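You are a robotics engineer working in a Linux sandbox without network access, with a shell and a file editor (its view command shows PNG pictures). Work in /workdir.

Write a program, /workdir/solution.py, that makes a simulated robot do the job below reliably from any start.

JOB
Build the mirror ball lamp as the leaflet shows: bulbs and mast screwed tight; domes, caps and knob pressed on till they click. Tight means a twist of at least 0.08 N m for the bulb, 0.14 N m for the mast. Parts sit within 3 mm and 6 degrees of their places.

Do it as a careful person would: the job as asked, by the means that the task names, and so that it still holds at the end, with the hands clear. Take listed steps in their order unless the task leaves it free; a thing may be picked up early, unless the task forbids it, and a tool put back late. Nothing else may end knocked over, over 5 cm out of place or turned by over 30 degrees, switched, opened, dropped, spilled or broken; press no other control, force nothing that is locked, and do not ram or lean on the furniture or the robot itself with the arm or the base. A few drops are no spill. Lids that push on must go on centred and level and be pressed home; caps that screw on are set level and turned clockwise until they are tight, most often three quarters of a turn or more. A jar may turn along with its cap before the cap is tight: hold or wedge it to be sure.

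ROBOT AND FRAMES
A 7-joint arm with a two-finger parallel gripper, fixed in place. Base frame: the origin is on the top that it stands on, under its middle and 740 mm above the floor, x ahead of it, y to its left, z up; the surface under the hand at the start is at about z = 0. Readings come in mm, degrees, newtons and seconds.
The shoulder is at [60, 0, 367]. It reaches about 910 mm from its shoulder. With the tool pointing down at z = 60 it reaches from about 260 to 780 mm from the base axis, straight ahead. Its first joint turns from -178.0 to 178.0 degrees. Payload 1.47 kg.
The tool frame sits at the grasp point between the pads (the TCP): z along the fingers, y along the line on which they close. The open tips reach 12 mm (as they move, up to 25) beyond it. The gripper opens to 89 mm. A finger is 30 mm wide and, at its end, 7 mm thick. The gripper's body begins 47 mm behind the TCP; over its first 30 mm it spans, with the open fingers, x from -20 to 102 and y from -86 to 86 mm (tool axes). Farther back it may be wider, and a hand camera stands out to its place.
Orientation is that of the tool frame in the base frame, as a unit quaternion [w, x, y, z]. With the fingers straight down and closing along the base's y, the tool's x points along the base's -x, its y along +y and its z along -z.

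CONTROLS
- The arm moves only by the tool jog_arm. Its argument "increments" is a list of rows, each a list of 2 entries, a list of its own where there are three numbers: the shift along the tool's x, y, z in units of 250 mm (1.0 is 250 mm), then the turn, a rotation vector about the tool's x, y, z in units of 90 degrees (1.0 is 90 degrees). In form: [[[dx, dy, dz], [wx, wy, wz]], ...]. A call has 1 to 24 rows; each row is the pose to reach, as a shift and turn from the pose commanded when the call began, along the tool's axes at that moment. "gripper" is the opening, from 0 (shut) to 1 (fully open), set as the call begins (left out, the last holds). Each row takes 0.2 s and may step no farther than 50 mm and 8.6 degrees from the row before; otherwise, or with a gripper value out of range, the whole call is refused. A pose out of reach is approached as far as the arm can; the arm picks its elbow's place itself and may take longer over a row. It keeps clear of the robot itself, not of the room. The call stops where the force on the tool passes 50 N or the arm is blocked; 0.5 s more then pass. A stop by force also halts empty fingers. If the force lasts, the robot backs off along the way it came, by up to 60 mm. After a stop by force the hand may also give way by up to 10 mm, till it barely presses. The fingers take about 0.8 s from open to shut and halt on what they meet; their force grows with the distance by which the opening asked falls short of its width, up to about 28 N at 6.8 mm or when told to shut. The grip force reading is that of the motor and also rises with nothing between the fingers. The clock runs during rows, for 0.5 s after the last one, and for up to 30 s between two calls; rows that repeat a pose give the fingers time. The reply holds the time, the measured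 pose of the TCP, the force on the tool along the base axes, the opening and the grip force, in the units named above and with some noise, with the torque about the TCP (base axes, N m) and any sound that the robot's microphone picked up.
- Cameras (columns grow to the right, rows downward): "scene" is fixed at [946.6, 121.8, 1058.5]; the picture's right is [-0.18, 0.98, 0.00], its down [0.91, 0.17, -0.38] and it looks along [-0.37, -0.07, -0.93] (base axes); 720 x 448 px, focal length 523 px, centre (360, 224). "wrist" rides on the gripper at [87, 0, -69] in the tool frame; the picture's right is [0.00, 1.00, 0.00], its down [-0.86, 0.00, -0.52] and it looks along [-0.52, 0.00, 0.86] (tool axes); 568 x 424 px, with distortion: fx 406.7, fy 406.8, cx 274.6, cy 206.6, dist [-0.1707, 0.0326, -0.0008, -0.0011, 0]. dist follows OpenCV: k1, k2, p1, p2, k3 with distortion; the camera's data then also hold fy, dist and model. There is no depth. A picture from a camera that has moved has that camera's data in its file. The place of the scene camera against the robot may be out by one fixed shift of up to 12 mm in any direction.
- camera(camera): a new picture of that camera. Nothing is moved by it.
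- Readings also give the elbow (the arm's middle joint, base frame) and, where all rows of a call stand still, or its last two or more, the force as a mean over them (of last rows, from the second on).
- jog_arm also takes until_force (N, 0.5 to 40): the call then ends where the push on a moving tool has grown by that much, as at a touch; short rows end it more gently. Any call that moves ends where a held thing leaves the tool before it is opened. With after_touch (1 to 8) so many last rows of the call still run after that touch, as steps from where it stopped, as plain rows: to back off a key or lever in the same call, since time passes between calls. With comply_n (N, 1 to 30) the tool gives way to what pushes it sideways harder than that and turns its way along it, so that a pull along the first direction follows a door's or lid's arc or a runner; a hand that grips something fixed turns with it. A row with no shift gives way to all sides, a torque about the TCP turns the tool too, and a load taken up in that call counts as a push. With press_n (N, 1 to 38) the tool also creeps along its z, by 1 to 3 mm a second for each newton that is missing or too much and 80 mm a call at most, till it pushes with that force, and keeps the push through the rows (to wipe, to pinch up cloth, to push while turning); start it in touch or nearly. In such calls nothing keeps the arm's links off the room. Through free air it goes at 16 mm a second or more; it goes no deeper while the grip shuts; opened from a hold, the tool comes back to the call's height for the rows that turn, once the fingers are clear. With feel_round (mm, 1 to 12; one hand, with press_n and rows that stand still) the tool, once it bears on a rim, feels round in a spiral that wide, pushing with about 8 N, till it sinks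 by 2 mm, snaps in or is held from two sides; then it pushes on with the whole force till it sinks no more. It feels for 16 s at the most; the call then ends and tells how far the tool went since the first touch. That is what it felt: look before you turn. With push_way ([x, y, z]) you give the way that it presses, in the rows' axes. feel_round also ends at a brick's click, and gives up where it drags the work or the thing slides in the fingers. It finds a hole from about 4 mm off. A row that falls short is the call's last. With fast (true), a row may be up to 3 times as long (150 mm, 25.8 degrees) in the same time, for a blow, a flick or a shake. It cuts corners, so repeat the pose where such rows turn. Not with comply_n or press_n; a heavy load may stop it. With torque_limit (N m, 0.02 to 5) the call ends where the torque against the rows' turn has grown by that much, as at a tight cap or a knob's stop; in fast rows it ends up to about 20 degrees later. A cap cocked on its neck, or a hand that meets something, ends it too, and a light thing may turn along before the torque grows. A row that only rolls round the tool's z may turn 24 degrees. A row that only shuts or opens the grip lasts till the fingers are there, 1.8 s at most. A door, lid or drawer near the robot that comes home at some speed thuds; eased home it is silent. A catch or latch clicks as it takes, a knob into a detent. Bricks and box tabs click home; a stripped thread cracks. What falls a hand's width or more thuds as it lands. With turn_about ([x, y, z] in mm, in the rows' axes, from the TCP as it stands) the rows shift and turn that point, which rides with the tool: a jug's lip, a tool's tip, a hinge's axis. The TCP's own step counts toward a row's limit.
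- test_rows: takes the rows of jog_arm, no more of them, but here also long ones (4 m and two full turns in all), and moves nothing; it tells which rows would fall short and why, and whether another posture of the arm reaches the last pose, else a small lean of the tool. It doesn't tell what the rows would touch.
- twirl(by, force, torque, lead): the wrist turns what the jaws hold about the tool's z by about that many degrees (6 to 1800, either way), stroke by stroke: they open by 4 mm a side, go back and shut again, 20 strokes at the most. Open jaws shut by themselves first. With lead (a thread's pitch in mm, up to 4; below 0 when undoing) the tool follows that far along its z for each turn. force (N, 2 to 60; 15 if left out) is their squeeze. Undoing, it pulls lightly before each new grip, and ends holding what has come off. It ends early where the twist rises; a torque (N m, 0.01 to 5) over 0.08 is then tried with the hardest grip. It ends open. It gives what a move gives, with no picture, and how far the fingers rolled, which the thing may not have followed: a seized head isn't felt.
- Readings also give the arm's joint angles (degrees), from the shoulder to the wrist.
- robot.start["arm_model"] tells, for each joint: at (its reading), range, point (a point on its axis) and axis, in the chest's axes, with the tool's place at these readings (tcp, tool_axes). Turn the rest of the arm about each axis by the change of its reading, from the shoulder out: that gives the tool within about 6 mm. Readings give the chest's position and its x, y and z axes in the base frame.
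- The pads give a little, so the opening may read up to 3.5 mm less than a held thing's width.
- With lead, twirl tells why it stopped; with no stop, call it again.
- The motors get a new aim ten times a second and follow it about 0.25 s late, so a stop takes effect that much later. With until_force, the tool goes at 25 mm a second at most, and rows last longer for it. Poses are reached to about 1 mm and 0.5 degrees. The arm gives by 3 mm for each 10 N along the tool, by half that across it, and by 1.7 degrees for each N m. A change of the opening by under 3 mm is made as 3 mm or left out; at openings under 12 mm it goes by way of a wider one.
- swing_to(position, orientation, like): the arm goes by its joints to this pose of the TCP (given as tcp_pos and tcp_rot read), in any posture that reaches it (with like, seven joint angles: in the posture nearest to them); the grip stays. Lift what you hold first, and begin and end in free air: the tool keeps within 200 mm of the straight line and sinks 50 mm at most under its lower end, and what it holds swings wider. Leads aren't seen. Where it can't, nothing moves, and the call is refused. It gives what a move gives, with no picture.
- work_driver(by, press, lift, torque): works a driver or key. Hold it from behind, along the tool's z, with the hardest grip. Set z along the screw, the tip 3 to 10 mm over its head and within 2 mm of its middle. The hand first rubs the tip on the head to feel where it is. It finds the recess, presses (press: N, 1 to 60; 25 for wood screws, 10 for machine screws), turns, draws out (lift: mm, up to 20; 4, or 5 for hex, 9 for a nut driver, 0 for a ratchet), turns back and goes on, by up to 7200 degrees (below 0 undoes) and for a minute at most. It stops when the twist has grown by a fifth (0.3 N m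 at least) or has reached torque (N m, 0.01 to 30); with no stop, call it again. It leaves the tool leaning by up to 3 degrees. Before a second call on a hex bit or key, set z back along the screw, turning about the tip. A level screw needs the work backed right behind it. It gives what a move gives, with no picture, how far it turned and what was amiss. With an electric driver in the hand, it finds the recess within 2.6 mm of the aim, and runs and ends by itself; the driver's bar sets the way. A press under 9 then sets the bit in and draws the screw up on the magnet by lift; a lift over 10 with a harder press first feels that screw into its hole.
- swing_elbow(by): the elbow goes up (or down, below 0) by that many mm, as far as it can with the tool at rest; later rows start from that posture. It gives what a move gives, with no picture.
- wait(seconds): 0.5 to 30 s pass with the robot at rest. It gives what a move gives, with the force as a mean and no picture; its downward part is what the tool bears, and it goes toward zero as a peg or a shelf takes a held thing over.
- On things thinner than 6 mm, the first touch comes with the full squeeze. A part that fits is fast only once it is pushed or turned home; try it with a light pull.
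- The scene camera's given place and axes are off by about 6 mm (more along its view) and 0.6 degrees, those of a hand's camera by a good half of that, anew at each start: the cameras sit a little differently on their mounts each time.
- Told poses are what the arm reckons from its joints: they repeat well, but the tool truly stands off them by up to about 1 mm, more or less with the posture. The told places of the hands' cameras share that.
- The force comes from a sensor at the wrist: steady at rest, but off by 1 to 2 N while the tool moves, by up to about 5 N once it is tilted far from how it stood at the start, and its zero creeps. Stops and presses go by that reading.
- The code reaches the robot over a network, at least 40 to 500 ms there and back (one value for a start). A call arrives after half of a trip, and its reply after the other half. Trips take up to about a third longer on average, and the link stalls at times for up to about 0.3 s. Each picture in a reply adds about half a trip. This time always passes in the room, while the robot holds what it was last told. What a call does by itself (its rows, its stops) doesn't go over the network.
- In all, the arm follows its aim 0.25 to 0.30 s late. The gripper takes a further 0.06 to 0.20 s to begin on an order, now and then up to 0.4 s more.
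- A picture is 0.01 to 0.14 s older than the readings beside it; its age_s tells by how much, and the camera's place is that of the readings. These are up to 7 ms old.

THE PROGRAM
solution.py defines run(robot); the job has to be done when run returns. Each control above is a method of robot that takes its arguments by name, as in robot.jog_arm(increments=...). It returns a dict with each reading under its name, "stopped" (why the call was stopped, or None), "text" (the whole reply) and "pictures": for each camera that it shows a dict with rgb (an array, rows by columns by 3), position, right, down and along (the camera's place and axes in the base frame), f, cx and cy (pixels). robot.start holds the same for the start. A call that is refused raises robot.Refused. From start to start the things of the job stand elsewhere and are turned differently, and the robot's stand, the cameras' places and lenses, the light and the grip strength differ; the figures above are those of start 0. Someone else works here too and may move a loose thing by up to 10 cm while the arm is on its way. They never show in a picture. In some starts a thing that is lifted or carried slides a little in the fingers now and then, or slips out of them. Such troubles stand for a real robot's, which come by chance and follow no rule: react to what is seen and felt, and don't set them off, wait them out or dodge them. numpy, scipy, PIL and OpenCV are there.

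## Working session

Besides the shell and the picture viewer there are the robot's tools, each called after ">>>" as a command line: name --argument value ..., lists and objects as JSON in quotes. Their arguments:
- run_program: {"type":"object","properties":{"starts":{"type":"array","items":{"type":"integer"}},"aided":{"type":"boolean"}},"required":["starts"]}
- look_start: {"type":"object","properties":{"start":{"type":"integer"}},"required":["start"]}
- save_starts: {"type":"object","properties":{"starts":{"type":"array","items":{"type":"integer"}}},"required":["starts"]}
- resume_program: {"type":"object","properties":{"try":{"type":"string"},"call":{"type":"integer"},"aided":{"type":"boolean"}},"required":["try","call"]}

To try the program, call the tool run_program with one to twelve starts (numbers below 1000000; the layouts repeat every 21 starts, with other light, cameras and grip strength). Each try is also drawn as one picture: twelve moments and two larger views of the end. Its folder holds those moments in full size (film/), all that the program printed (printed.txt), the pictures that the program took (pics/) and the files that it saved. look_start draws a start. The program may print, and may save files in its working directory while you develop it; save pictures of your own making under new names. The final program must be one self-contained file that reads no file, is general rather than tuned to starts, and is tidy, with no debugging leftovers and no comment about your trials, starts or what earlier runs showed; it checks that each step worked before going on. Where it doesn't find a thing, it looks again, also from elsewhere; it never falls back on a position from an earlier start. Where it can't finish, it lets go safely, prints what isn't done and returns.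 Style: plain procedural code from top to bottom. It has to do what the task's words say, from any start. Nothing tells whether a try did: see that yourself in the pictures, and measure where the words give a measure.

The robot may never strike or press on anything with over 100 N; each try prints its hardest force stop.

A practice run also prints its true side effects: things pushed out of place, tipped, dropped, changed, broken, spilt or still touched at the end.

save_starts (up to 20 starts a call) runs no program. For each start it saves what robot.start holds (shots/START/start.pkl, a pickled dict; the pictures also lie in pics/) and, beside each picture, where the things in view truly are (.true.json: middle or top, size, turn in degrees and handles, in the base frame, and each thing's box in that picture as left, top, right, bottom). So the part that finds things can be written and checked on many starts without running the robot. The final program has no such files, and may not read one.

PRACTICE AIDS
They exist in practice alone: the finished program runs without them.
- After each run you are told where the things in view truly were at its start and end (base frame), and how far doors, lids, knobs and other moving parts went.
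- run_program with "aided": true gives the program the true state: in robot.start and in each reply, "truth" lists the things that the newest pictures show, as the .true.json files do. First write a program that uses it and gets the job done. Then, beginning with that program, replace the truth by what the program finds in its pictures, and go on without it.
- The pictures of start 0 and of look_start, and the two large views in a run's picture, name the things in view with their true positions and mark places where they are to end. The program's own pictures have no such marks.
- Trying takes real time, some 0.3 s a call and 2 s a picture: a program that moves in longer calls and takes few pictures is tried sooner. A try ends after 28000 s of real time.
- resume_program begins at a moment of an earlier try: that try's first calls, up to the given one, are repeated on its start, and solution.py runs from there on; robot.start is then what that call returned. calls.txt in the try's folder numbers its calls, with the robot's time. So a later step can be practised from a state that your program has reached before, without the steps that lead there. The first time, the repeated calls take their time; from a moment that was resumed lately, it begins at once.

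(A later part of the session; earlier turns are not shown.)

```bash
cd /workdir && cat src/a_head.py src/b_parts.py src/c_arm.py src/c_room.py
```

```text
"""Builds the mirror ball lamp in the order of its leaflet.

Every part is a body of revolution. It is found by matching its outline in the pictures, stood upright where it lies,
taken from above, measured again between the fingers, and set on the lamp by sight and by feel.
Lengths are in mm, angles in degrees, forces in newtons. A pose is a 4 x 4 matrix.
"""
import functools
import itertools
import math

import cv2
import numpy as np
from scipy.sparse.csgraph import dijkstra
from scipy.spatial import ConvexHull
from scipy.spatial.transform import Rotation

UP = np.array([0.0, 0.0, 1.0])

# What the program knows about the robot and the room at the moment.
state = {}


class Trouble(Exception):
    """A step did not go as planned; the caller looks again and retries."""


# ---------------------------------------------------------------- geometry

def unit(v):
    v = np.asarray(v, float)
    return v / np.sqrt((v * v).sum(axis=-1, keepdims=True) + 1e-24)


def turn(axis, degrees):
    return Rotation.from_rotvec(unit(axis) * np.radians(degrees)).as_matrix()


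def heading(degrees):
    return np.array([np.cos(np.radians(degrees)), np.sin(np.radians(degrees)), 0.0])


def pose(position, axes=np.eye(3)):
    result = np.eye(4)
    result[:3, :3], result[:3, 3] = axes, position
    return result


def axes_from(z, x=None):
    """Axes with this z, and an x as near to the given one as can be."""
    z = unit(z)
    if x is None:
        x = UP if abs(z[2]) < 0.7 else heading(0)
    x = unit(x - z * (x @ z))
    return np.array([x, z[[1, 2, 0]] * x[[2, 0, 1]] - z[[2, 0, 1]] * x[[1, 2, 0]], z]).T


def inverse(frame):
    return pose(-frame[:3, :3].T @ frame[:3, 3], frame[:3, :3].T)


def apply(frame, points):
    return np.asarray(points, float) @ frame[:3, :3].T + frame[:3, 3]


def shifted(frame, shift):
    result = np.array(frame)
    result[..., :3, 3] += shift
    return result


def angle_between(a, b):
    return np.degrees(np.arccos(np.clip(np.sum(unit(a) * unit(b), axis=-1), -1, 1)))


def turn_vector(axes):
    return np.degrees(Rotation.from_matrix(axes).as_rotvec())


def turn_matrix(vector):
    return Rotation.from_rotvec(np.radians(vector)).as_matrix()


def swing_onto(a, b):
    """The shortest turn that takes direction a to direction b."""
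    axis = np.cross(unit(a), unit(b))
    return turn(axis, angle_between(a, b)) if np.linalg.norm(axis) > 1e-9 else np.eye(3)


# ---------------------------------------------------------------- the kit

# Each part's frame has its origin in the middle of its foot and z along its axis, pointing up in the finished lamp.
# outline: (radius, height) from foot to top; grip: the heights between which the fingers may take it;
# mouth: radius of the opening in its foot; bore: (radius, height) of a hole that shows from above;
# way: the heights of its foot over the table where it meets the lamp, where the hand lets it go, and in the end;
# clicks: it has to be pressed on; glossy: it mirrors the table, so that its outline is faint from some sides.
DOME = dict(outline=[(25, 0), (25, 60), (23.2, 66.8), (18.3, 72.2), (9.2, 74.8)], grip=(25, 60), count=1, mouth=23.2,
            way=(106, 41.5, 40.3), clicks=True, glossy=True)
PARTS = {
    "fuse": dict(outline=[(3.1, 0), (3.1, 32)], grip=(20, 32), count=1, colour="grey", way=(55, 40.3, 40.3)),
    "knob": dict(outline=[(10.5, 0), (10.5, 17), (9.5, 18.5)], grip=(0, 17), count=1, colour="grey", mouth=3.6,
                 way=(55, 44, 43), clicks=True),
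    "fuse cap": dict(outline=[(12, 0), (12, 26.5)], grip=(0, 26), count=1, colour="orange", mouth=8.6,
                     way=(72.5, 50, 48.8), clicks=True),
    "reflector": dict(outline=[(19.4, 0), (19.4, 15)], grip=(0, 15), count=4, colour="grey", mouth=11.4,
                      bore=(11.4, 2), way=(64.5, 48, 48)),
    "bulb": dict(outline=[(3.2, 0), (6.3, 2.7), (6.5, 16.8), (12.8, 30.2), (12.8, 50), (9.2, 55.2), (4, 57.8)],
                 grip=(30.5, 49.5), count=4, colour="grey", way=(64.5, 55.3, 48.3)),
    "mast": dict(outline=[(15, 0), (15, 21), (7, 21), (7, 45), (3, 45), (3, 160)], grip=(24, 45), count=1,
                 colour="grey", way=(60, 51.3, 48)),
    "blue dome": dict(DOME, colour="blue"),
    "green dome": dict(DOME, colour="green"),
    "yellow dome": dict(DOME, colour="yellow"),
    "red dome": dict(DOME, colour="red"),
    "collar": dict(outline=[(16, 0), (16, 13)], grip=(0, 13), count=1, colour="yellow", mouth=3.5, bore=(3.5, 12),
                   way=(208, 147, 92.5)),
    "ball": dict(outline=[(12, 0), (20, 4), (32.5, 15), (38.2, 27.5), (39, 38), (38.2, 47.3), (32.3, 60.5),
                          (20.3, 71.5), (10, 75), (10, 90)], grip=(76, 90), count=1, colour="grey", mouth=3.5,
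                 bore=(3.5, 90), way=(208, 105, 105)),
    "top cap": dict(outline=[(8, 0), (8, 16), (7, 17.5)], grip=(0, 17), count=1, colour="purple", mouth=3.6,
                    way=(208, 198, 197), clicks=True),
}
MAST_NUT = (0, 21)

# Places on the lamp's base, in its own frame.
SOCKETS = {"blue": (-70, 55), "green": (70, 55), "yellow": (70, -55), "red": (-70, -55)}
HOLDER, SHAFT, STUD = (0, 68), (0, -68), (0, 0)
PLATE_HALF, PLATE_TOP, SOCKET_TOP = (110, 95), 40.3, 64.5

# The steps of the leaflet: which part goes where.
STEPS = ([("fuse", HOLDER), ("knob", SHAFT), ("fuse cap", HOLDER)]
         + [(kind, spot) for kind in ("reflector", "bulb") for spot in SOCKETS.values()] + [("mast", STUD)]
         + [(f"{colour} dome", spot) for colour, spot in SOCKETS.items()]
         + [("collar", STUD), ("ball", STUD), ("top cap", STUD)])

# The wooden rack, in a frame under the fuse's hole.
RACK_HOLES = [(-61 - 58.0 * i, 0) for i in range(4)]
RACK_MIDDLE, RACK_HALF, RACK_TOP = -117.5, (142.5, 25.0), 18.0

# The plate of the robot's stand, and the pole on it.
STAND_MIDDLE, STAND_HALF, STAND_POLE = (-17.5, 42), (152.5, 170), (-130, 170)

# The leaflet leans back from its lower edge.
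LEAFLET_HALF_WIDTH, LEAFLET_BACK, LEAFLET_TOP = 211.0, 149.0, 259.0


def length_of(kind):
    return PARTS[kind]["outline"][-1][1]


def radius_of(kind, height=None):
    """The part's radius at these heights (0 beyond its ends), or its largest."""
    radii, heights = np.array(PARTS[kind]["outline"], float).T
    return radii.max() if height is None else np.interp(height, heights + 1e-3 * np.arange(len(radii)), radii, 0, 0)


def grip_width(kind, grip=None):
    return 2 * radius_of(kind, np.mean(grip or PARTS[kind]["grip"]))


def grip_point(kind, frame):
    return apply(frame, UP * np.mean(PARTS[kind]["grip"]))


def middle_of(kind, frame):
    return apply(frame, [0, 0, length_of(kind) / 2])


def resting_pose(kind, spot, rise, yaw):
    """The part on the table with its middle over spot, its axis pointing to yaw and rising by that angle."""
    up, along = np.sin(np.radians(rise)), np.cos(np.radians(rise))
    axis = heading(yaw) * along + UP * up
    outline = np.array(PARTS[kind]["outline"][2 if kind == "bulb" and 0 < rise < 45 else 0:], float)
    foot = np.array([spot[0], spot[1], 0.0]) - axis * [1, 1, 0] * length_of(kind) / 2
    return pose(foot + UP * (outline[:, 0] * along - outline[:, 1] * up).max(), axes_from(axis))


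def resting_rises(kind, fallen):
    """The slopes of the axis at which a part is laid out, or may come to rest after a fall."""
    if kind == "bulb":
        return [-2, 22]
    if kind == "mast":
        return [-4.3, 90]
    if kind == "fuse":
        return [0]
    if not fallen:
        return [90, 0] if "dome" in kind else [90]
    return [90, 0] if kind == "collar" else [90, 0, -25] if kind == "ball" else [90, 0, -90]


# ---------------------------------------------------------------- the arm's kinematics and shape

# Capsules round the links: link, two ends and radius, in the chest's axes with all joints at zero.
LINK_CAPSULES = [(3, (60, 0, 60), (60, 0, 240), 62), (4, (112, -75, 293), (50, -40, 400), 55),
                 (4, (35, 0, 400), (35, 0, 470), 50), (5, (35, 0, 470), (35, -70, 560), 38),
                 (5, (35, -70, 560), (35, -72, 635), 38), (6, (35, -50, 635), (35, 18, 635), 44),
                 (6, (-41, 0, 625), (-41, 0, 715), 42), (6, (35, 12, 635), (-41, 8, 630), 44)]


def learn_arm(model, chest):
    """Joint axes and the tool's pose with all joints at zero, from the robot's own description."""
    points, axes = np.array(model["point"], float), unit(model["axis"])
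    tool = pose(model["tcp"], Rotation.from_matrix(np.array(model["tool_axes"]).T).as_matrix())
    for i in range(6, -1, -1):
        back = turn(axes[i], -model["at"][i])
        undo = pose(points[i] - back @ points[i], back)
        points[i + 1:], axes[i + 1:], tool = apply(undo, points[i + 1:]), axes[i + 1:] @ back.T, undo @ tool
    balls = [(link, *(np.add(a, t * np.subtract(b, a)) + chest), radius) for link, a, b, radius in LINK_CAPSULES
             for t in np.linspace(0, 1, int(np.linalg.norm(np.subtract(b, a)) / 45) + 2)]
    state.update(joint_points=points + chest, joint_axes=axes, tool_at_zero=shifted(tool, chest),
                 joint_range=np.array(model["range"], float), link_balls=np.array(balls))


def link_frames(joints):
    """For rows of joint angles: how each of the seven links has moved from where it is at zero."""
    q = np.radians(joints)
    frames = np.zeros((len(q), 7, 4, 4))
    so_far = np.eye(4)
    for i in range(7):
        cross = np.cross(np.eye(3), state["joint_axes"][i])
        axes = np.eye(3) + np.sin(q[:, i, None, None]) * cross + (1 - np.cos(q[:, i, None, None])) * (cross @ cross)
        step = np.tile(np.eye(4), (len(q), 1, 1))
        step[:, :3, :3], step[:, :3, 3] = axes, state["joint_points"][i] - axes @ state["joint_points"][i]
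        frames[:, i] = so_far = so_far @ step
    return frames


def tool_poses(joints):
    return link_frames(joints)[:, 6] @ state["tool_at_zero"]


def solve_joints(targets, seeds, rounds=30, settle=0.25):
    """Damped least squares from the seeds. Spare freedom keeps the elbow up and the joints off their limits."""
    q = np.array(seeds, float)
    low, high = state["joint_range"].T + np.array([[5], [-5]])
    for i in range(rounds + 1):
        frames = link_frames(q)
        tools = frames[:, 6] @ state["tool_at_zero"]
        error = np.hstack([(targets[:, :3, 3] - tools[:, :3, 3]) / 300,
                           Rotation.from_matrix(targets[:, :3, :3] @ tools[:, :3, :3].transpose(0, 2, 1)).as_rotvec()])
        if i == rounds:
            break
        axes = np.einsum("njab,jb->nja", frames[:, :, :3, :3], state["joint_axes"])
        points = np.einsum("njab,jb->nja", frames[:, :, :3, :3], state["joint_points"]) + frames[:, :, :3, 3]
        jacobian = np.concatenate([np.cross(axes, tools[:, None, :3, 3] - points) / 300, axes], axis=2)
        wish = np.radians(np.clip(q, low + 20, high - 20) - q - q * [0, 0, 0.5, 0, 0.25, 0, 0])
        wish *= settle * (i < rounds - 6)
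        rest = error - np.einsum("nja,nj->na", jacobian, wish)
        square = jacobian.transpose(0, 2, 1) @ jacobian + (0.01 if i < rounds - 8 else 0.0005) * np.eye(6)
        step = np.degrees(wish + (jacobian @ np.linalg.solve(square, rest[..., None]))[..., 0])
        q += step * np.minimum(1, 25 / (np.abs(step).max(axis=1, keepdims=True) + 1e-9))
        q[:, :6] = np.clip(q[:, :6], low[:6], high[:6])
    if settle:
        q[:, 6] = (q[:, 6] + 180) % 360 - 180
    reached = (np.abs(error).max(axis=1) < 0.002) & (q[:, 6] >= low[6]) & (q[:, 6] <= high[6])
    return q, reached


def postures(targets):
    """For each tool pose the joint angles with the elbow up, and whether they reach it."""
    wrists = targets[:, :3, 3] - 247 * targets[:, :3, 2] - state["joint_points"][0]
    bearing, reach = np.arctan2(wrists[:, 1], wrists[:, 0]), np.hypot(wrists[:, 0], wrists[:, 1])
    seeds = np.zeros((len(targets), 7))
    seeds[:, 0], seeds[:, 1] = np.degrees(bearing), np.interp(reach, [150, 650], [-5, 60])
    seeds[:, 3] = np.interp(reach, [150, 650], [160, 60])
    outward = targets[:, 0, 2] * np.cos(bearing) + targets[:, 1, 2] * np.sin(bearing)
    seeds[:, 5] = np.degrees(np.arctan2(outward, targets[:, 2, 2])) % 360 - seeds[:, 1] - seeds[:, 3]
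    local = tool_poses(seeds)[:, :3, :3].transpose(0, 2, 1) @ targets[:, :3, :3]
    seeds[:, 6] = np.degrees(np.arctan2(local[:, 1, 0] - local[:, 0, 1], local[:, 0, 0] + local[:, 1, 1]))
    return solve_joints(targets, seeds)


def posture_cost(joints):
    """Small for postures far from the joints' limits, from a stretched or twisted arm, and from those that failed."""
    low, high = state["joint_range"].T
    near_limit = np.clip(30 - np.minimum(joints - low, high - joints), 0, None) / 25
    failed = sum(4 * np.exp(-(np.abs(joints - other).max(axis=1) / 20) ** 2) for other in state["shunned"])
    return ((near_limit ** 2).sum(axis=1) + (np.clip(np.abs(joints[:, 3] - 100) - 50, 0, None) / 15) ** 2
            + (joints[:, 2] / 70) ** 2 + (joints[:, 4] / 110) ** 2 + failed)


def tip_depth(width):
    """How far the finger tips reach beyond the TCP at this opening."""
    return np.sqrt(55 ** 2 - (width / 2 - 9) ** 2) - 29.9


def hand_balls(width):
    """Balls (x, y, z, radius) that fill the gripper at this opening, in the tool frame."""
    tip, half = tip_depth(width), width / 2
    finger = [(x, half + 3.7, tip - 3.7, 3.9) for x in (-11.5, -6, 0, 6, 11.5)]
    finger += [(x, half + 4.2, tip - 11, 4.6) for x in (-11, -4, 4, 11)]
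    finger += [(x, half + 6.5, tip - depth, 7) for x in (-9, 0, 9) for depth in (21, 32)]
    finger += [(x, half + 9, tip - 47, 11) for x in (-5, 5)]
    finger += [(0, half + 22, tip - 60, 11), (0, half + 31, tip - 78, 12), (0, half / 2 + 38, -82, 12)]
    body = [(0, y, -68, 23) for y in (9, 30)] + [(x, y, -95, 25) for x in (-5, 5) for y in (10, 28)]
    body += [(0, 13, -127, 37), (0, 44, -166, 13)] + [(-44, 7, z, 14) for z in (-92, -112)]
    one_side = np.array(finger + body, float)
    camera = [(92, 0, -79, 20), (68, 0, -100, 11), (50, 0, -113, 11)]
    return np.vstack([one_side, one_side * [1, -1, 1, 1], camera])


def place_balls(frames, balls):
    """Balls given in a frame, for many poses of that frame."""
    centres = np.einsum("nab,kb->nka", frames[:, :3, :3], balls[:, :3]) + frames[:, None, :3, 3]
    return np.concatenate([centres, np.broadcast_to(balls[:, 3:], (len(frames), len(balls), 1))], axis=2)


def arm_balls(joints):
    frames, balls = link_frames(joints), state["link_balls"]
    return np.concatenate([place_balls(frames[:, link - 1], balls[balls[:, 0] == link, 1:]) for link in (3, 4, 5, 6)], 1)


# ---------------------------------------------------------------- the room: how far things are from the robot

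FAR = 80.0  # Distances beyond this are not told apart.
LAMP_POSTS = [(spot, radius, top) for spot in SOCKETS.values() for radius, top in ((11, SOCKET_TOP), (22, 48))]
LAMP_POSTS += [(HOLDER, 8, 55), (SHAFT, 3, 55), (STUD, 3, 60), (STUD, 16, 48)]


def outside(beyond):
    """The distance to a solid, from how far a point lies beyond each of its faces."""
    return np.linalg.norm(np.maximum(beyond, 0), axis=-1) + np.minimum(beyond.max(axis=-1), 0)


def to_box(points, middle, half):
    return outside(np.abs(points - middle) - half)


def to_post(points, spot, radius, top):
    return outside(np.column_stack([np.linalg.norm(points[:, :2] - spot, axis=1) - radius, points[:, 2] - top]))


def distance_to(kind, points):
    """From points in a thing's own frame to its surface; below 0 inside."""
    if kind == "lamp":
        return np.min([to_box(points, (0, 0, 0), (*PLATE_HALF, PLATE_TOP))] + [to_post(points, *post) for post in LAMP_POSTS], 0)
    if kind == "rack":
        return to_box(points, (RACK_MIDDLE, 0, 0), (*RACK_HALF, RACK_TOP))
    if kind == "leaflet":
        face = points @ unit([0, -LEAFLET_TOP, LEAFLET_BACK])
        return np.maximum(to_box(points, (0, 100, 0), (LEAFLET_HALF_WIDTH, 100, LEAFLET_TOP)), face) - 3
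    corners = np.array([(0, 0)] + PARTS[kind]["outline"] + [(0, length_of(kind))], float)
    spots, sides = np.column_stack([np.hypot(points[:, 0], points[:, 1]), points[:, 2]]), np.diff(corners, axis=0)
    offsets = spots[:, None] - corners[:-1]
    along = np.clip((offsets * sides).sum(axis=2) / (sides ** 2).sum(axis=1), 0, 1)
    distance = np.linalg.norm(offsets - along[..., None] * sides, axis=2).min(axis=1)
    return np.where(spots[:, 0] < radius_of(kind, spots[:, 1]), -distance, distance)


def bounds_of(kind):
    """A ball round the thing, in its own frame."""
    if kind in PARTS:
        return np.array([0, 0, length_of(kind) / 2]), np.hypot(length_of(kind) / 2, radius_of(kind))
    return {"lamp": ([0, 0, 20], 150), "rack": ([RACK_MIDDLE, 0, 0], 146), "leaflet": ([0, 100, 130], 270)}[kind]


def part_balls(kind):
    """Balls along a part's axis that fill it, in its own frame."""
    heights = np.linspace(0.5, length_of(kind) - 0.5, int(length_of(kind) / 9) + 2)
    radii = radius_of(kind, heights)
    if kind == "ball":
        return np.array([(0, 0, 38, 39), (0, 0, 82, 12)], float)
    inset = np.minimum(0.6 * radii, length_of(kind) / 2)
    return np.column_stack([0 * heights, 0 * heights, np.clip(heights, inset, length_of(kind) - inset), radii])


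def obstacles(skip=()):
    return [thing for thing in state["things"] if thing["pose"] is not None and thing is not state["held"]
            and not any(thing is other for other in skip)]


def clearance(balls, things, table=True):
    """For each row of balls the least gap to these things and the table."""
    centres, radii = balls[..., :3].reshape(-1, 3), balls[..., 3].ravel()
    gaps = np.minimum(centres[:, 2] - radii, FAR) if table else np.full(len(radii), FAR)
    for thing in things:
        middle, size = bounds_of(thing["kind"])
        near = np.linalg.norm(centres - apply(thing["pose"], middle), axis=1) - size - radii < gaps
        local = apply(inverse(thing["pose"]), centres[near])
        gaps[near] = np.minimum(gaps[near], distance_to(thing["kind"], local) - radii[near])
    return gaps.reshape(balls.shape[:-1]).min(axis=-1)


def stand_clearance(balls):
    """The same for the robot's own stand and column."""
    centres = balls[..., :3].reshape(-1, 3)
    distance = np.min([to_box(centres, (*STAND_MIDDLE, 80), (*STAND_HALF, 21)), to_post(centres, (0, 0), 102, 70),
                       to_post(centres, (0, 0), 85, 450), to_post(centres, STAND_POLE, 30, 2000)], axis=0)
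    return (distance.reshape(balls.shape[:-1]) - balls[..., 3]).min(axis=-1)


def loaded_hand():
    """Balls that fill the hand and what it holds, in the tool frame."""
    balls = hand_balls(state["width"])
    if state["held"]:
        balls = np.vstack([balls, place_balls(state["in_hand"][None], part_balls(state["held"]["kind"]))[0]])
    return balls


def arm_clearance(joints, things):
    """How free the arm is of these things and the table. It keeps farther off its own column and the pole."""
    balls = arm_balls(joints)
    pole = np.linalg.norm(balls[..., :2] - STAND_POLE, axis=2) - balls[..., 3]
    forearm = balls[:, state["link_balls"][:, 0] > 4]
    return np.min([clearance(balls, things), pole.min(axis=1) - 62, stand_clearance(forearm) - 32], axis=0)


def posture_clearance(joints):
    """How free the whole robot stands at these joint angles. Until the leaflet is found, it may be anywhere."""
    hand = place_balls(tool_poses(joints), loaded_hand())
    pole = np.linalg.norm(hand[..., :2] - STAND_POLE, axis=2) - hand[..., 3]
    gaps = np.min([clearance(hand, obstacles()), stand_clearance(hand), pole.min(axis=1) - 65,
                   arm_clearance(joints, obstacles())], axis=0)
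    if state["leaflet"]["pose"] is None:
        balls = np.concatenate([hand, arm_balls(joints)], axis=1)
        gaps = np.minimum(gaps, (balls[..., 2] - balls[..., 3]).min(axis=1) - LEAFLET_TOP)
    return gaps
```

```bash
cd /workdir && cat src/f_motion.py src/h_planning.py
```

```text
# ---------------------------------------------------------------- moving

FULL_OPENING = 89.0
JOINT_WEIGHTS = np.array([1, 1, 0.7, 0.8, 0.5, 0.5, 0.25])  # How much each joint's turn moves the hand.


def lose(thing):
    """Notes that the thing is no longer where it was, and where to look for it first."""
    thing.update(near=apply(thing["pose"], bounds_of(thing["kind"])[0]), pose=None, seat=None, racked=False)


def note(reply):
    """Keeps the readings of a reply. They also tell when a held part is gone."""
    w, x, y, z = reply["tcp_rot"]
    state.update(tool=pose(reply["tcp_pos"], Rotation.from_quat([x, y, z, w]).as_matrix()),
                 joints=np.array(reply["joint angles"], float), width=min(reply["width"], FULL_OPENING),
                 force=np.array(reply["ft_force"], float), torque=np.array(reply["ft_torque"], float))
    dbg_reply(reply)  # DBG
    thing = state["held"]
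    if thing:
        thing["pose"] = state["tool"] @ state["in_hand"]
        if state["width"] < 1.2:
            state["held"] = None
            lose(thing)
            raise Trouble(f"the {thing['kind']} slipped out of the fingers")
    return reply


def rows_to(target, step):
    """Rows for jog_arm that lead straight to this pose."""
    move = inverse(state["tool"]) @ target
    shift, twist = move[:3, 3], turn_vector(move[:3, :3])
    count = int(max(np.linalg.norm(shift) / step, np.linalg.norm(twist) / 8)) + 1
    return [[(share * shift / 250).tolist(), (share * twist / 90).tolist()] for share in np.arange(1, count + 1) / count]


def jog(robot, target, step=30.0, hold=0, **options):
    """A straight move of the tool. hold: so many more rows stand still at the end."""
    state["swung"] = False
    for _ in range(8):
        rows = rows_to(target, step)
        reply = note(robot.jog_arm(increments=(rows + rows[-1:] * hold)[:24], **options))
        if len(rows) <= 24 or reply["stopped"]:
            break
    return reply


def move(robot, target, step=30.0, **options):
    """A straight move that is not meant to meet anything."""
    stopped = jog(robot, target, step, **options)["stopped"]
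    if stopped:
        raise Trouble(f"a move was stopped: {stopped}")


def set_opening(robot, width):
    return note(robot.jog_arm(increments=[[[0, 0, 0], [0, 0, 0]]], gripper=float(np.clip(width / FULL_OPENING, 0, 1))))


def settle(robot, target, within=0.3):
    """Moves warily to the pose, and again as long as the tool reads off it sideways."""
    for _ in range(4):
        move(robot, target, step=5, until_force=8)
        if np.linalg.norm((state["tool"] - target)[:2, 3]) < within:
            break


def rest(robot):
    """The force and the torque that the sensor reads while the tool stands still."""
    note(robot.wait(seconds=0.5))
    return state["force"], state["torque"]


def ease(robot, unloaded, push=0.0):
    """Gives way to the forces on the tool till it only pushes down by so much (below 0: pulls up)."""
    for _ in range(6):
        excess = state["force"] - unloaded - UP * push
        if np.abs(excess).max() < 1.8:
            break
        jog(robot, shifted(state["tool"], np.clip(excess * [0.13, 0.13, 0.3], -5, 5)), hold=1)


def swing(robot, joints, halvings=3):
    """Goes by the joints to this posture. A way that the robot refuses is halved.

    Only out of a posture that no swing has led to, a short piece is gone straight instead.
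    """
    target = tool_poses(joints[None])[0]
    x, y, z, w = Rotation.from_matrix(target[:3, :3]).as_quat().tolist()
    try:
        reply = note(robot.swing_to(position=target[:3, 3].tolist(), orientation=[w, x, y, z], like=joints.tolist()))
        state["swung"] = True
    except robot.Refused as refusal:
        dbg('swing refused', halvings, state["joints"], joints, refusal)  # DBG
        if halvings:
            swing(robot, (state["joints"] + joints) / 2, halvings - 1)
            return swing(robot, joints, halvings - 1)
        if state["swung"]:
            raise Trouble(f"the arm can't swing there: {refusal}") from refusal
        reply = jog(robot, target)
    if reply["stopped"]:
        raise Trouble(f"the arm was stopped on its way: {reply['stopped']}")


def leg_cost(start, end, gaps, caution):
    """The cost of going by the joints from one posture to another; infinite where that passes too near something.

    The room that is asked for grows from what the two ends have, by caution mm for each degree of the way.
    """
    sweep = np.abs(end - start) @ JOINT_WEIGHTS
    shares = np.linspace(0, 1, int(sweep / 3) + 4)
    first, last = np.minimum(gaps, 8 + 17 * caution) - 3
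    needed = np.minimum(45, np.minimum(first + caution * sweep * shares, last + caution * sweep * (1 - shares)))
    return sweep + 40 if (posture_clearance(start + shares[:, None] * (end - start)) >= needed).all() else np.inf


def route(start, end, caution):
    """Postures that lead clear of everything to the end posture, over higher ones where need be. None without a way."""
    ends = np.array([start, end])
    if np.isfinite(leg_cost(start, end, posture_clearance(ends), caution)):
        return [end]
    tools = tool_poses(ends)
    lifted = [shifted(tools, UP * height - tools[:, :3, 2] * back)
              for height, back in ((50, 0), (120, 0), (220, 0), (340, 0), (0, 70), (70, 70))]
    nodes, reached = solve_joints(np.vstack(lifted), np.tile(ends, (len(lifted), 1)), settle=0)
    hubs = [(q[0], -5, 0, 110, 0, 75, q[6]) for q in ends] + [(q[0], -10, 0, 85, 0, 70, q[6]) for q in ends]
    raised = [q - (0, shoulder, 0, elbow, 0, 0, 0) for q in ends
              for shoulder, elbow in ((15, 0), (35, 0), (0, 25), (20, 25), (40, 45))]
    nodes = np.vstack([nodes[reached], hubs, np.clip(raised, *state["joint_range"].T + [[5], [-5]])])
    nodes = np.vstack([ends, nodes[posture_clearance(nodes) > 20]])
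    gaps = posture_clearance(nodes)
    costs = 40.0 + np.abs(nodes[:, None] - nodes) @ JOINT_WEIGHTS
    checked = set()
    while True:
        distances, before = dijkstra(costs, indices=0, return_predecessors=True)
        if not np.isfinite(distances[1]):
            return None
        way = [1]
        while way[0]:
            way.insert(0, before[way[0]])
        legs = [leg for leg in zip(way, way[1:]) if leg not in checked]
        if not legs:
            return list(nodes[way[1:]])
        for i, j in legs:
            checked.add((i, j))
            costs[i, j] = leg_cost(nodes[i], nodes[j], gaps[[i, j]], caution)


def follow(robot, joints):
    """Goes by the joints to this posture, in pieces so short that the tool stays near a straight line."""
    start = state["joints"]
    tools = tool_poses(start + np.linspace(0, 1, 9)[:, None] * (joints - start))[:, :3, 3]
    bulge = np.linalg.norm(tools - np.linspace(tools[0], tools[-1], 9), axis=1).max()
    sink = min(tools[0, 2], tools[-1, 2]) - tools[:, 2].min()
    pieces = int(np.sqrt(max(bulge / 130, sink / 30))) + 1
    for share in np.arange(1, pieces + 1) / pieces:
        swing(robot, start + share * (joints - start))


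def travel(robot, joints):
    """Takes the arm through free air to this posture."""
    way = route(state["joints"], joints, 1.0) or route(state["joints"], joints, 0.25)
    try:
        if not way:
            raise Trouble("there is no free way for the arm")
        for goal in way:
            follow(robot, goal)
        if np.abs(state["tool"] - tool_poses(joints[None])[0])[:3, 3].max() > 15:
            raise Trouble("the arm did not get there")
    except Trouble:
        state["shunned"].append(joints)
        raise


# ---------------------------------------------------------------- choosing grasps and ways to set down

BACK = 80.0  # How far the empty hand stands off a part when it looks at it.
LIFT = 60.0  # How far a part is lifted straight off the table.
PAD_HALF_WIDTH, PAD_LENGTH = 15.0, 36.0

# A plan to take a part holds its cost, the thing, the tool's pose in the part's frame before the fingers shut (grasp)
# and after (grip), the width between the fingers then, their opening before, and the joint angles behind the part.
NO_PLAN = dict(cost=np.inf)


def spun(frames, step=15):
    """These poses, each turned about its own z in steps."""
    turns = np.array([pose([0, 0, 0], turn(UP, angle)) for angle in range(0, 360, step)])
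    return (np.reshape(frames, (-1, 1, 4, 4)) @ turns).reshape(-1, 4, 4)


def grips_of(kind, grip):
    """Ways to hold a part between these heights: tool poses in the part's frame, their slants and their costs.

    The slant is the angle between the fingers and the part's axis; below 0 the camera is on the side of its foot.
    """
    (low, high), width = grip, grip_width(kind, grip)
    slants, sides, depths = (grid.ravel() for grid in np.meshgrid(
        np.arange(-180, 180, 10), (-10, -7, 0, 7, 10), (1.2, 2.5, 4, 7, 11, 16, 22)))
    axes = Rotation.from_euler("Y", slants[:, None] + 180, degrees=True).as_matrix()
    middles = np.column_stack([sides, 0 * sides, tip_depth(width) - depths])
    grips = np.tile(np.eye(4), (len(axes), 1, 1))
    grips[:, :3, :3], grips[:, :3, 3] = axes, UP * (low + high) / 2 - np.einsum("nab,nb->na", axes, middles)
    line = middles[:, None] + axes[:, None, 2] * np.linspace(-0.5, 0.5, 21)[:, None] * (high - low)
    behind = tip_depth(width) - line[..., 2]
    touching = ((np.abs(line[..., 0]) < PAD_HALF_WIDTH - 2) & (behind > 1) & (behind < PAD_LENGTH)).mean(axis=1)
    costs = 4 * (1 - touching) ** 2 + (sides / 8) ** 2 + 3 / depths + depths / 60
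    hand = hand_balls(width + 6)
    hand[:, 3] += 7 * (hand[:, 2] < -60)
    usable = clearance(place_balls(grips, hand), [dict(kind=kind, pose=np.eye(4))], table=False) > 2
    usable &= (touching > 0.45) & ((sides == 0) | (np.abs(np.sin(np.radians(slants))) > 0.3))
    return grips[usable], slants[usable], costs[usable]


def rate(tools, shut, opening, things, lift):
    """Rates tool poses at which the fingers shut or open. The hand must be free there, straight above and behind.

    Gives the joint angles at the pose, so much above it and behind it, and the costs.
    """
    joints, costs = np.zeros((len(tools), 3, 7)), np.full(len(tools), np.inf)
    narrow, wide = hand_balls(shut), hand_balls(opening)
    balls = place_balls(tools, np.vstack([narrow, wide]))
    live = np.flatnonzero((balls[..., 2] - balls[..., 3]).min(axis=1) > 1.5)
    gaps = np.minimum(clearance(balls[live], things, table=False), stand_clearance(balls[live]) - 8)
    live, gaps = live[gaps > 0.8], gaps[gaps > 0.8]
    if not len(live):
        return joints, costs
    tools = tools[live]
    at, free = postures(tools)
    joints[live, 0], strain = at, posture_cost(at)
    for i, (way, hand) in enumerate([(UP * lift, narrow), (-BACK * tools[:, :3, 2], wide)]):
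        joints[live, i + 1], reached = solve_joints(shifted(tools, way), at, rounds=12, settle=0)
        free &= reached
        strain = np.maximum(strain, posture_cost(joints[live, i + 1]))
        for share in (0.2, 0.5, 1):
            passing = place_balls(shifted(tools, way * share)[free], hand)
            gaps[free] = np.minimum(gaps[free], np.minimum(clearance(passing, things), stand_clearance(passing) - 8))
    body = place_balls(tools[free], wide[wide[:, 3] > 10])
    arm = arm_clearance(joints[live[free]].reshape(-1, 7), things).reshape(-1, 3).min(axis=1)
    roomy = np.minimum(clearance(body, things), arm - 12)
    total = strain[free] + 6 / (np.abs(gaps[free]) + 1) + 12 / (np.abs(roomy) + 2)
    costs[live[free]] = np.where((roomy > 2) & (gaps[free] > 0.8), total, np.inf)
    return joints, costs


def tilt_cost(tools):
    """Small where the fingers point down, close along the table, and the camera looks down."""
    tilt = angle_between(tools[:, :3, 2], -UP)
    sight = angle_between(tools[:, :3, :3] @ state["camera_mount"][:3, 2], -UP)
    costs = (tilt / 45) ** 2 + (np.maximum(sight - 50, 0) / 25) ** 2 + (tools[:, 2, 1] / 0.2) ** 2
    return np.where((tilt < 95) & (np.abs(tools[:, 2, 1]) < 0.6), costs, np.inf)


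def rate_places(thing, grip, width, places, lift):
    """Rates these poses of a part that is held in this grip."""
    joints, costs = rate(places @ grip, width, width + 11, obstacles([thing]), lift)
    return joints, costs + tilt_cost(places @ grip)


def rate_grasps(thing, grips, width):
    """For each grip the best way to take the part so, as a plan."""
    grasps = (spun(np.eye(4)) @ grips[:, None]).reshape(-1, 4, 4)
    tools = thing["pose"] @ grasps
    tilts = tilt_cost(tools)
    usable = np.flatnonzero(tilts < tilts.min() + 10)
    plans = [NO_PLAN] * len(grips)
    for spare, extra in ((18, 0), (7, 1.5)):
        opening = min(max(width + spare, 16), FULL_OPENING)
        joints, costs = rate(tools[usable], width, opening, obstacles([thing]), LIFT)
        costs += tilts[usable] + extra + np.abs(joints[:, 2] - state["joints"]).max(axis=1) / 400
        for i, cost, behind in zip(usable, costs, joints[:, 2]):
            if cost < plans[i // 24]["cost"]:
                plans[i // 24] = dict(cost=cost, thing=thing, grasp=grasps[i], grip=grips[i // 24], width=width,
                                      opening=opening, behind=behind)
    return plans


def plan_grasp(thing, places, lift, grip=None):
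    """The best way to take a part that also serves to bring it to one of the places."""
    kind, width = thing["kind"], grip_width(thing["kind"], grip)
    grips, slants, costs = grips_of(kind, grip or PARTS[kind]["grip"])
    fingers = np.vstack([hand_balls(width), hand_balls(width + 11)])
    fingers = fingers[fingers[:, 2] > -15]
    least_place = np.full(len(grips), np.inf)
    for place in places[::5]:
        free = clearance(place_balls(place @ grips, fingers), obstacles([thing])) > 1.5
        least_place[free] = np.minimum(least_place, tilt_cost(place @ grips))[free]
    least_take = np.min([tilt_cost(frame @ grips) for frame in spun(thing["pose"])], axis=0)
    bounds = costs + least_place + least_take
    order = np.argsort(bounds)[:np.isfinite(bounds).sum()]
    best, tried = NO_PLAN, []
    for batch in np.array_split(order, len(order) // 20 + 1):
        if not len(batch) or bounds[batch[0]] + 1.5 > best["cost"]:
            break
        for i, plan in zip(batch, rate_grasps(thing, grips[batch], width)):
            if costs[i] + plan["cost"] + least_place[i] + 0.7 < best["cost"] and tried.count(slants[i]) < 3:
                tried.append(slants[i])
                cost = costs[i] + plan["cost"] + rate_places(thing, grips[i], width, places, lift)[1].min()
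                if cost < best["cost"]:
                    best = dict(plan, cost=cost, places=places)
    return best


def end_grips(kind):
    """Ways to hold a short part by its two ends, and their costs."""
    length = length_of(kind)
    sides, depths, yaws = (grid.ravel() for grid in np.meshgrid((-8, -4, 0, 4, 8), (3, 5, 8), (0, 180)))
    across = pose([0, 0, length / 2], [[0, 0, -1], [-1, 0, 0], [0, 1, 0]])
    grips = [across @ pose([side, 0, depth - tip_depth(length)], turn(UP, yaw))
             for side, depth, yaw in zip(sides, depths, yaws)]
    return np.array(grips), 2 + (sides / 8) ** 2 + 3 / depths


def plan_pinch(thing):
    """A grasp that only gets a part out of a tight spot.

    It may be askew or graze the part: the fingers then straighten the part and push it into their middle.
    """
    kind, others = thing["kind"], obstacles([thing])
    families = [(*grips_of(kind, PARTS[kind]["grip"])[::2], grip_width(kind), (0, -10, 10, -20, 20, -30, 30))]
    if length_of(kind) < 70:
        families.insert(0, (*end_grips(kind), length_of(kind), (0, -8, 8)))
    level = axes_from(UP, thing["pose"][:3, 2] + [1e-3, 0, 0])
    pivot = inverse(thing["pose"]) @ pose(grip_point(kind, thing["pose"]), level)
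    best = NO_PLAN
    for grips, grip_costs, width, yaws in families:
        for yaw, aside in itertools.product(yaws, (0, -2.5, 2.5, -5, 5)):
            skew = pivot @ pose([0, aside, 0], turn(UP, yaw)) @ inverse(pivot)
            body = place_balls((thing["pose"] @ skew)[None], part_balls(kind))
            if (yaw or aside) and clearance(body, others, table=False)[0] < 0:
                continue
            grasps = (spun(skew, 10) @ grips[:, None]).reshape(-1, 4, 4)
            tools = thing["pose"] @ grasps
            costs = np.repeat(grip_costs, 36) + tilt_cost(tools) + abs(yaw) / 10 + abs(aside) / 5
            for spare in (14, 9, 5):
                opening = min(max(width + spare, 16), FULL_OPENING)
                tips = hand_balls(opening)
                tips = tips[(tips[:, 3] < 4) | (tips[:, 3] == 7)]
                usable = np.flatnonzero(costs < min(best["cost"] - 2 - 12 / spare, costs.min() + 7))
                usable = usable[clearance(place_balls(tools[usable], tips), others) > 0.8]
                graze = np.maximum(1 - clearance(place_balls(tools[usable], tips), [thing]), 0)
                totals = costs[usable] + 12 / spare + np.where(graze < 3.5, 2 * graze, np.inf)
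                order = np.argsort(totals)[:np.isfinite(totals).sum()]
                order = np.r_[order[:80], order[80::len(order) // 80 + 1]]
                joints, strains = rate(tools[usable[order]], width, opening, others, LIFT)
                for i, cost, behind in zip(usable[order], totals[order] + strains, joints[:, 2]):
                    if cost < best["cost"]:
                        best = dict(cost=cost, thing=thing, grasp=grasps[i], grip=grips[i // 36], width=width,
                                    opening=opening, behind=behind)
                        DBG['pinch'] = (yaw, aside, spare, width, float(graze[usable == i][0]))  # DBG
    return best


def places_on_lamp(kind, spot):
    """The poses at which the hand may let a part go on the lamp, and how far above them it has to arrive."""
    meets, low, _ = PARTS[kind]["way"]
    return spun(state["lamp"]["pose"] @ pose([*spot, low])), meets - low + 30


def free_spots(thing):
    """A few spots on the table that have much room round them and are easy to reach."""
    cells = state["table"][over_table(state["table"], -90)]
    probes = np.vstack([[0, 0, 15], circle((0, 0, 15), 55, 8)[0], circle((0, 0, 150), 110, 8)[0]])
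    balls = np.pad(cells[:, None] + probes, ((0, 0), (0, 0), (0, 1)))
    room = np.minimum(clearance(balls, obstacles([thing]), table=False), stand_clearance(balls))
    scores = (np.minimum(room, 60) - ((np.hypot(cells[:, 0], cells[:, 1]) - 470) / 30) ** 2
              - np.linalg.norm(cells - state["lamp"]["pose"][:3, 3], axis=1) / 60)
    spots = []
    for _ in range(2):
        spots.append(cells[scores.argmax()])
        scores[np.linalg.norm(cells - spots[-1], axis=1) < 100] = -np.inf
    return spots


def places_on_table(thing, rise):
    """Poses at which a part may be set down on the table with its axis at this rise."""
    if rise == 90:
        return spun([resting_pose(thing["kind"], spot, rise, 0) for spot in free_spots(thing)])
    return spun([resting_pose(thing["kind"], spot, rise, yaw)
                 for spot in free_spots(thing) for yaw in range(0, 360, 30)], 180)
```

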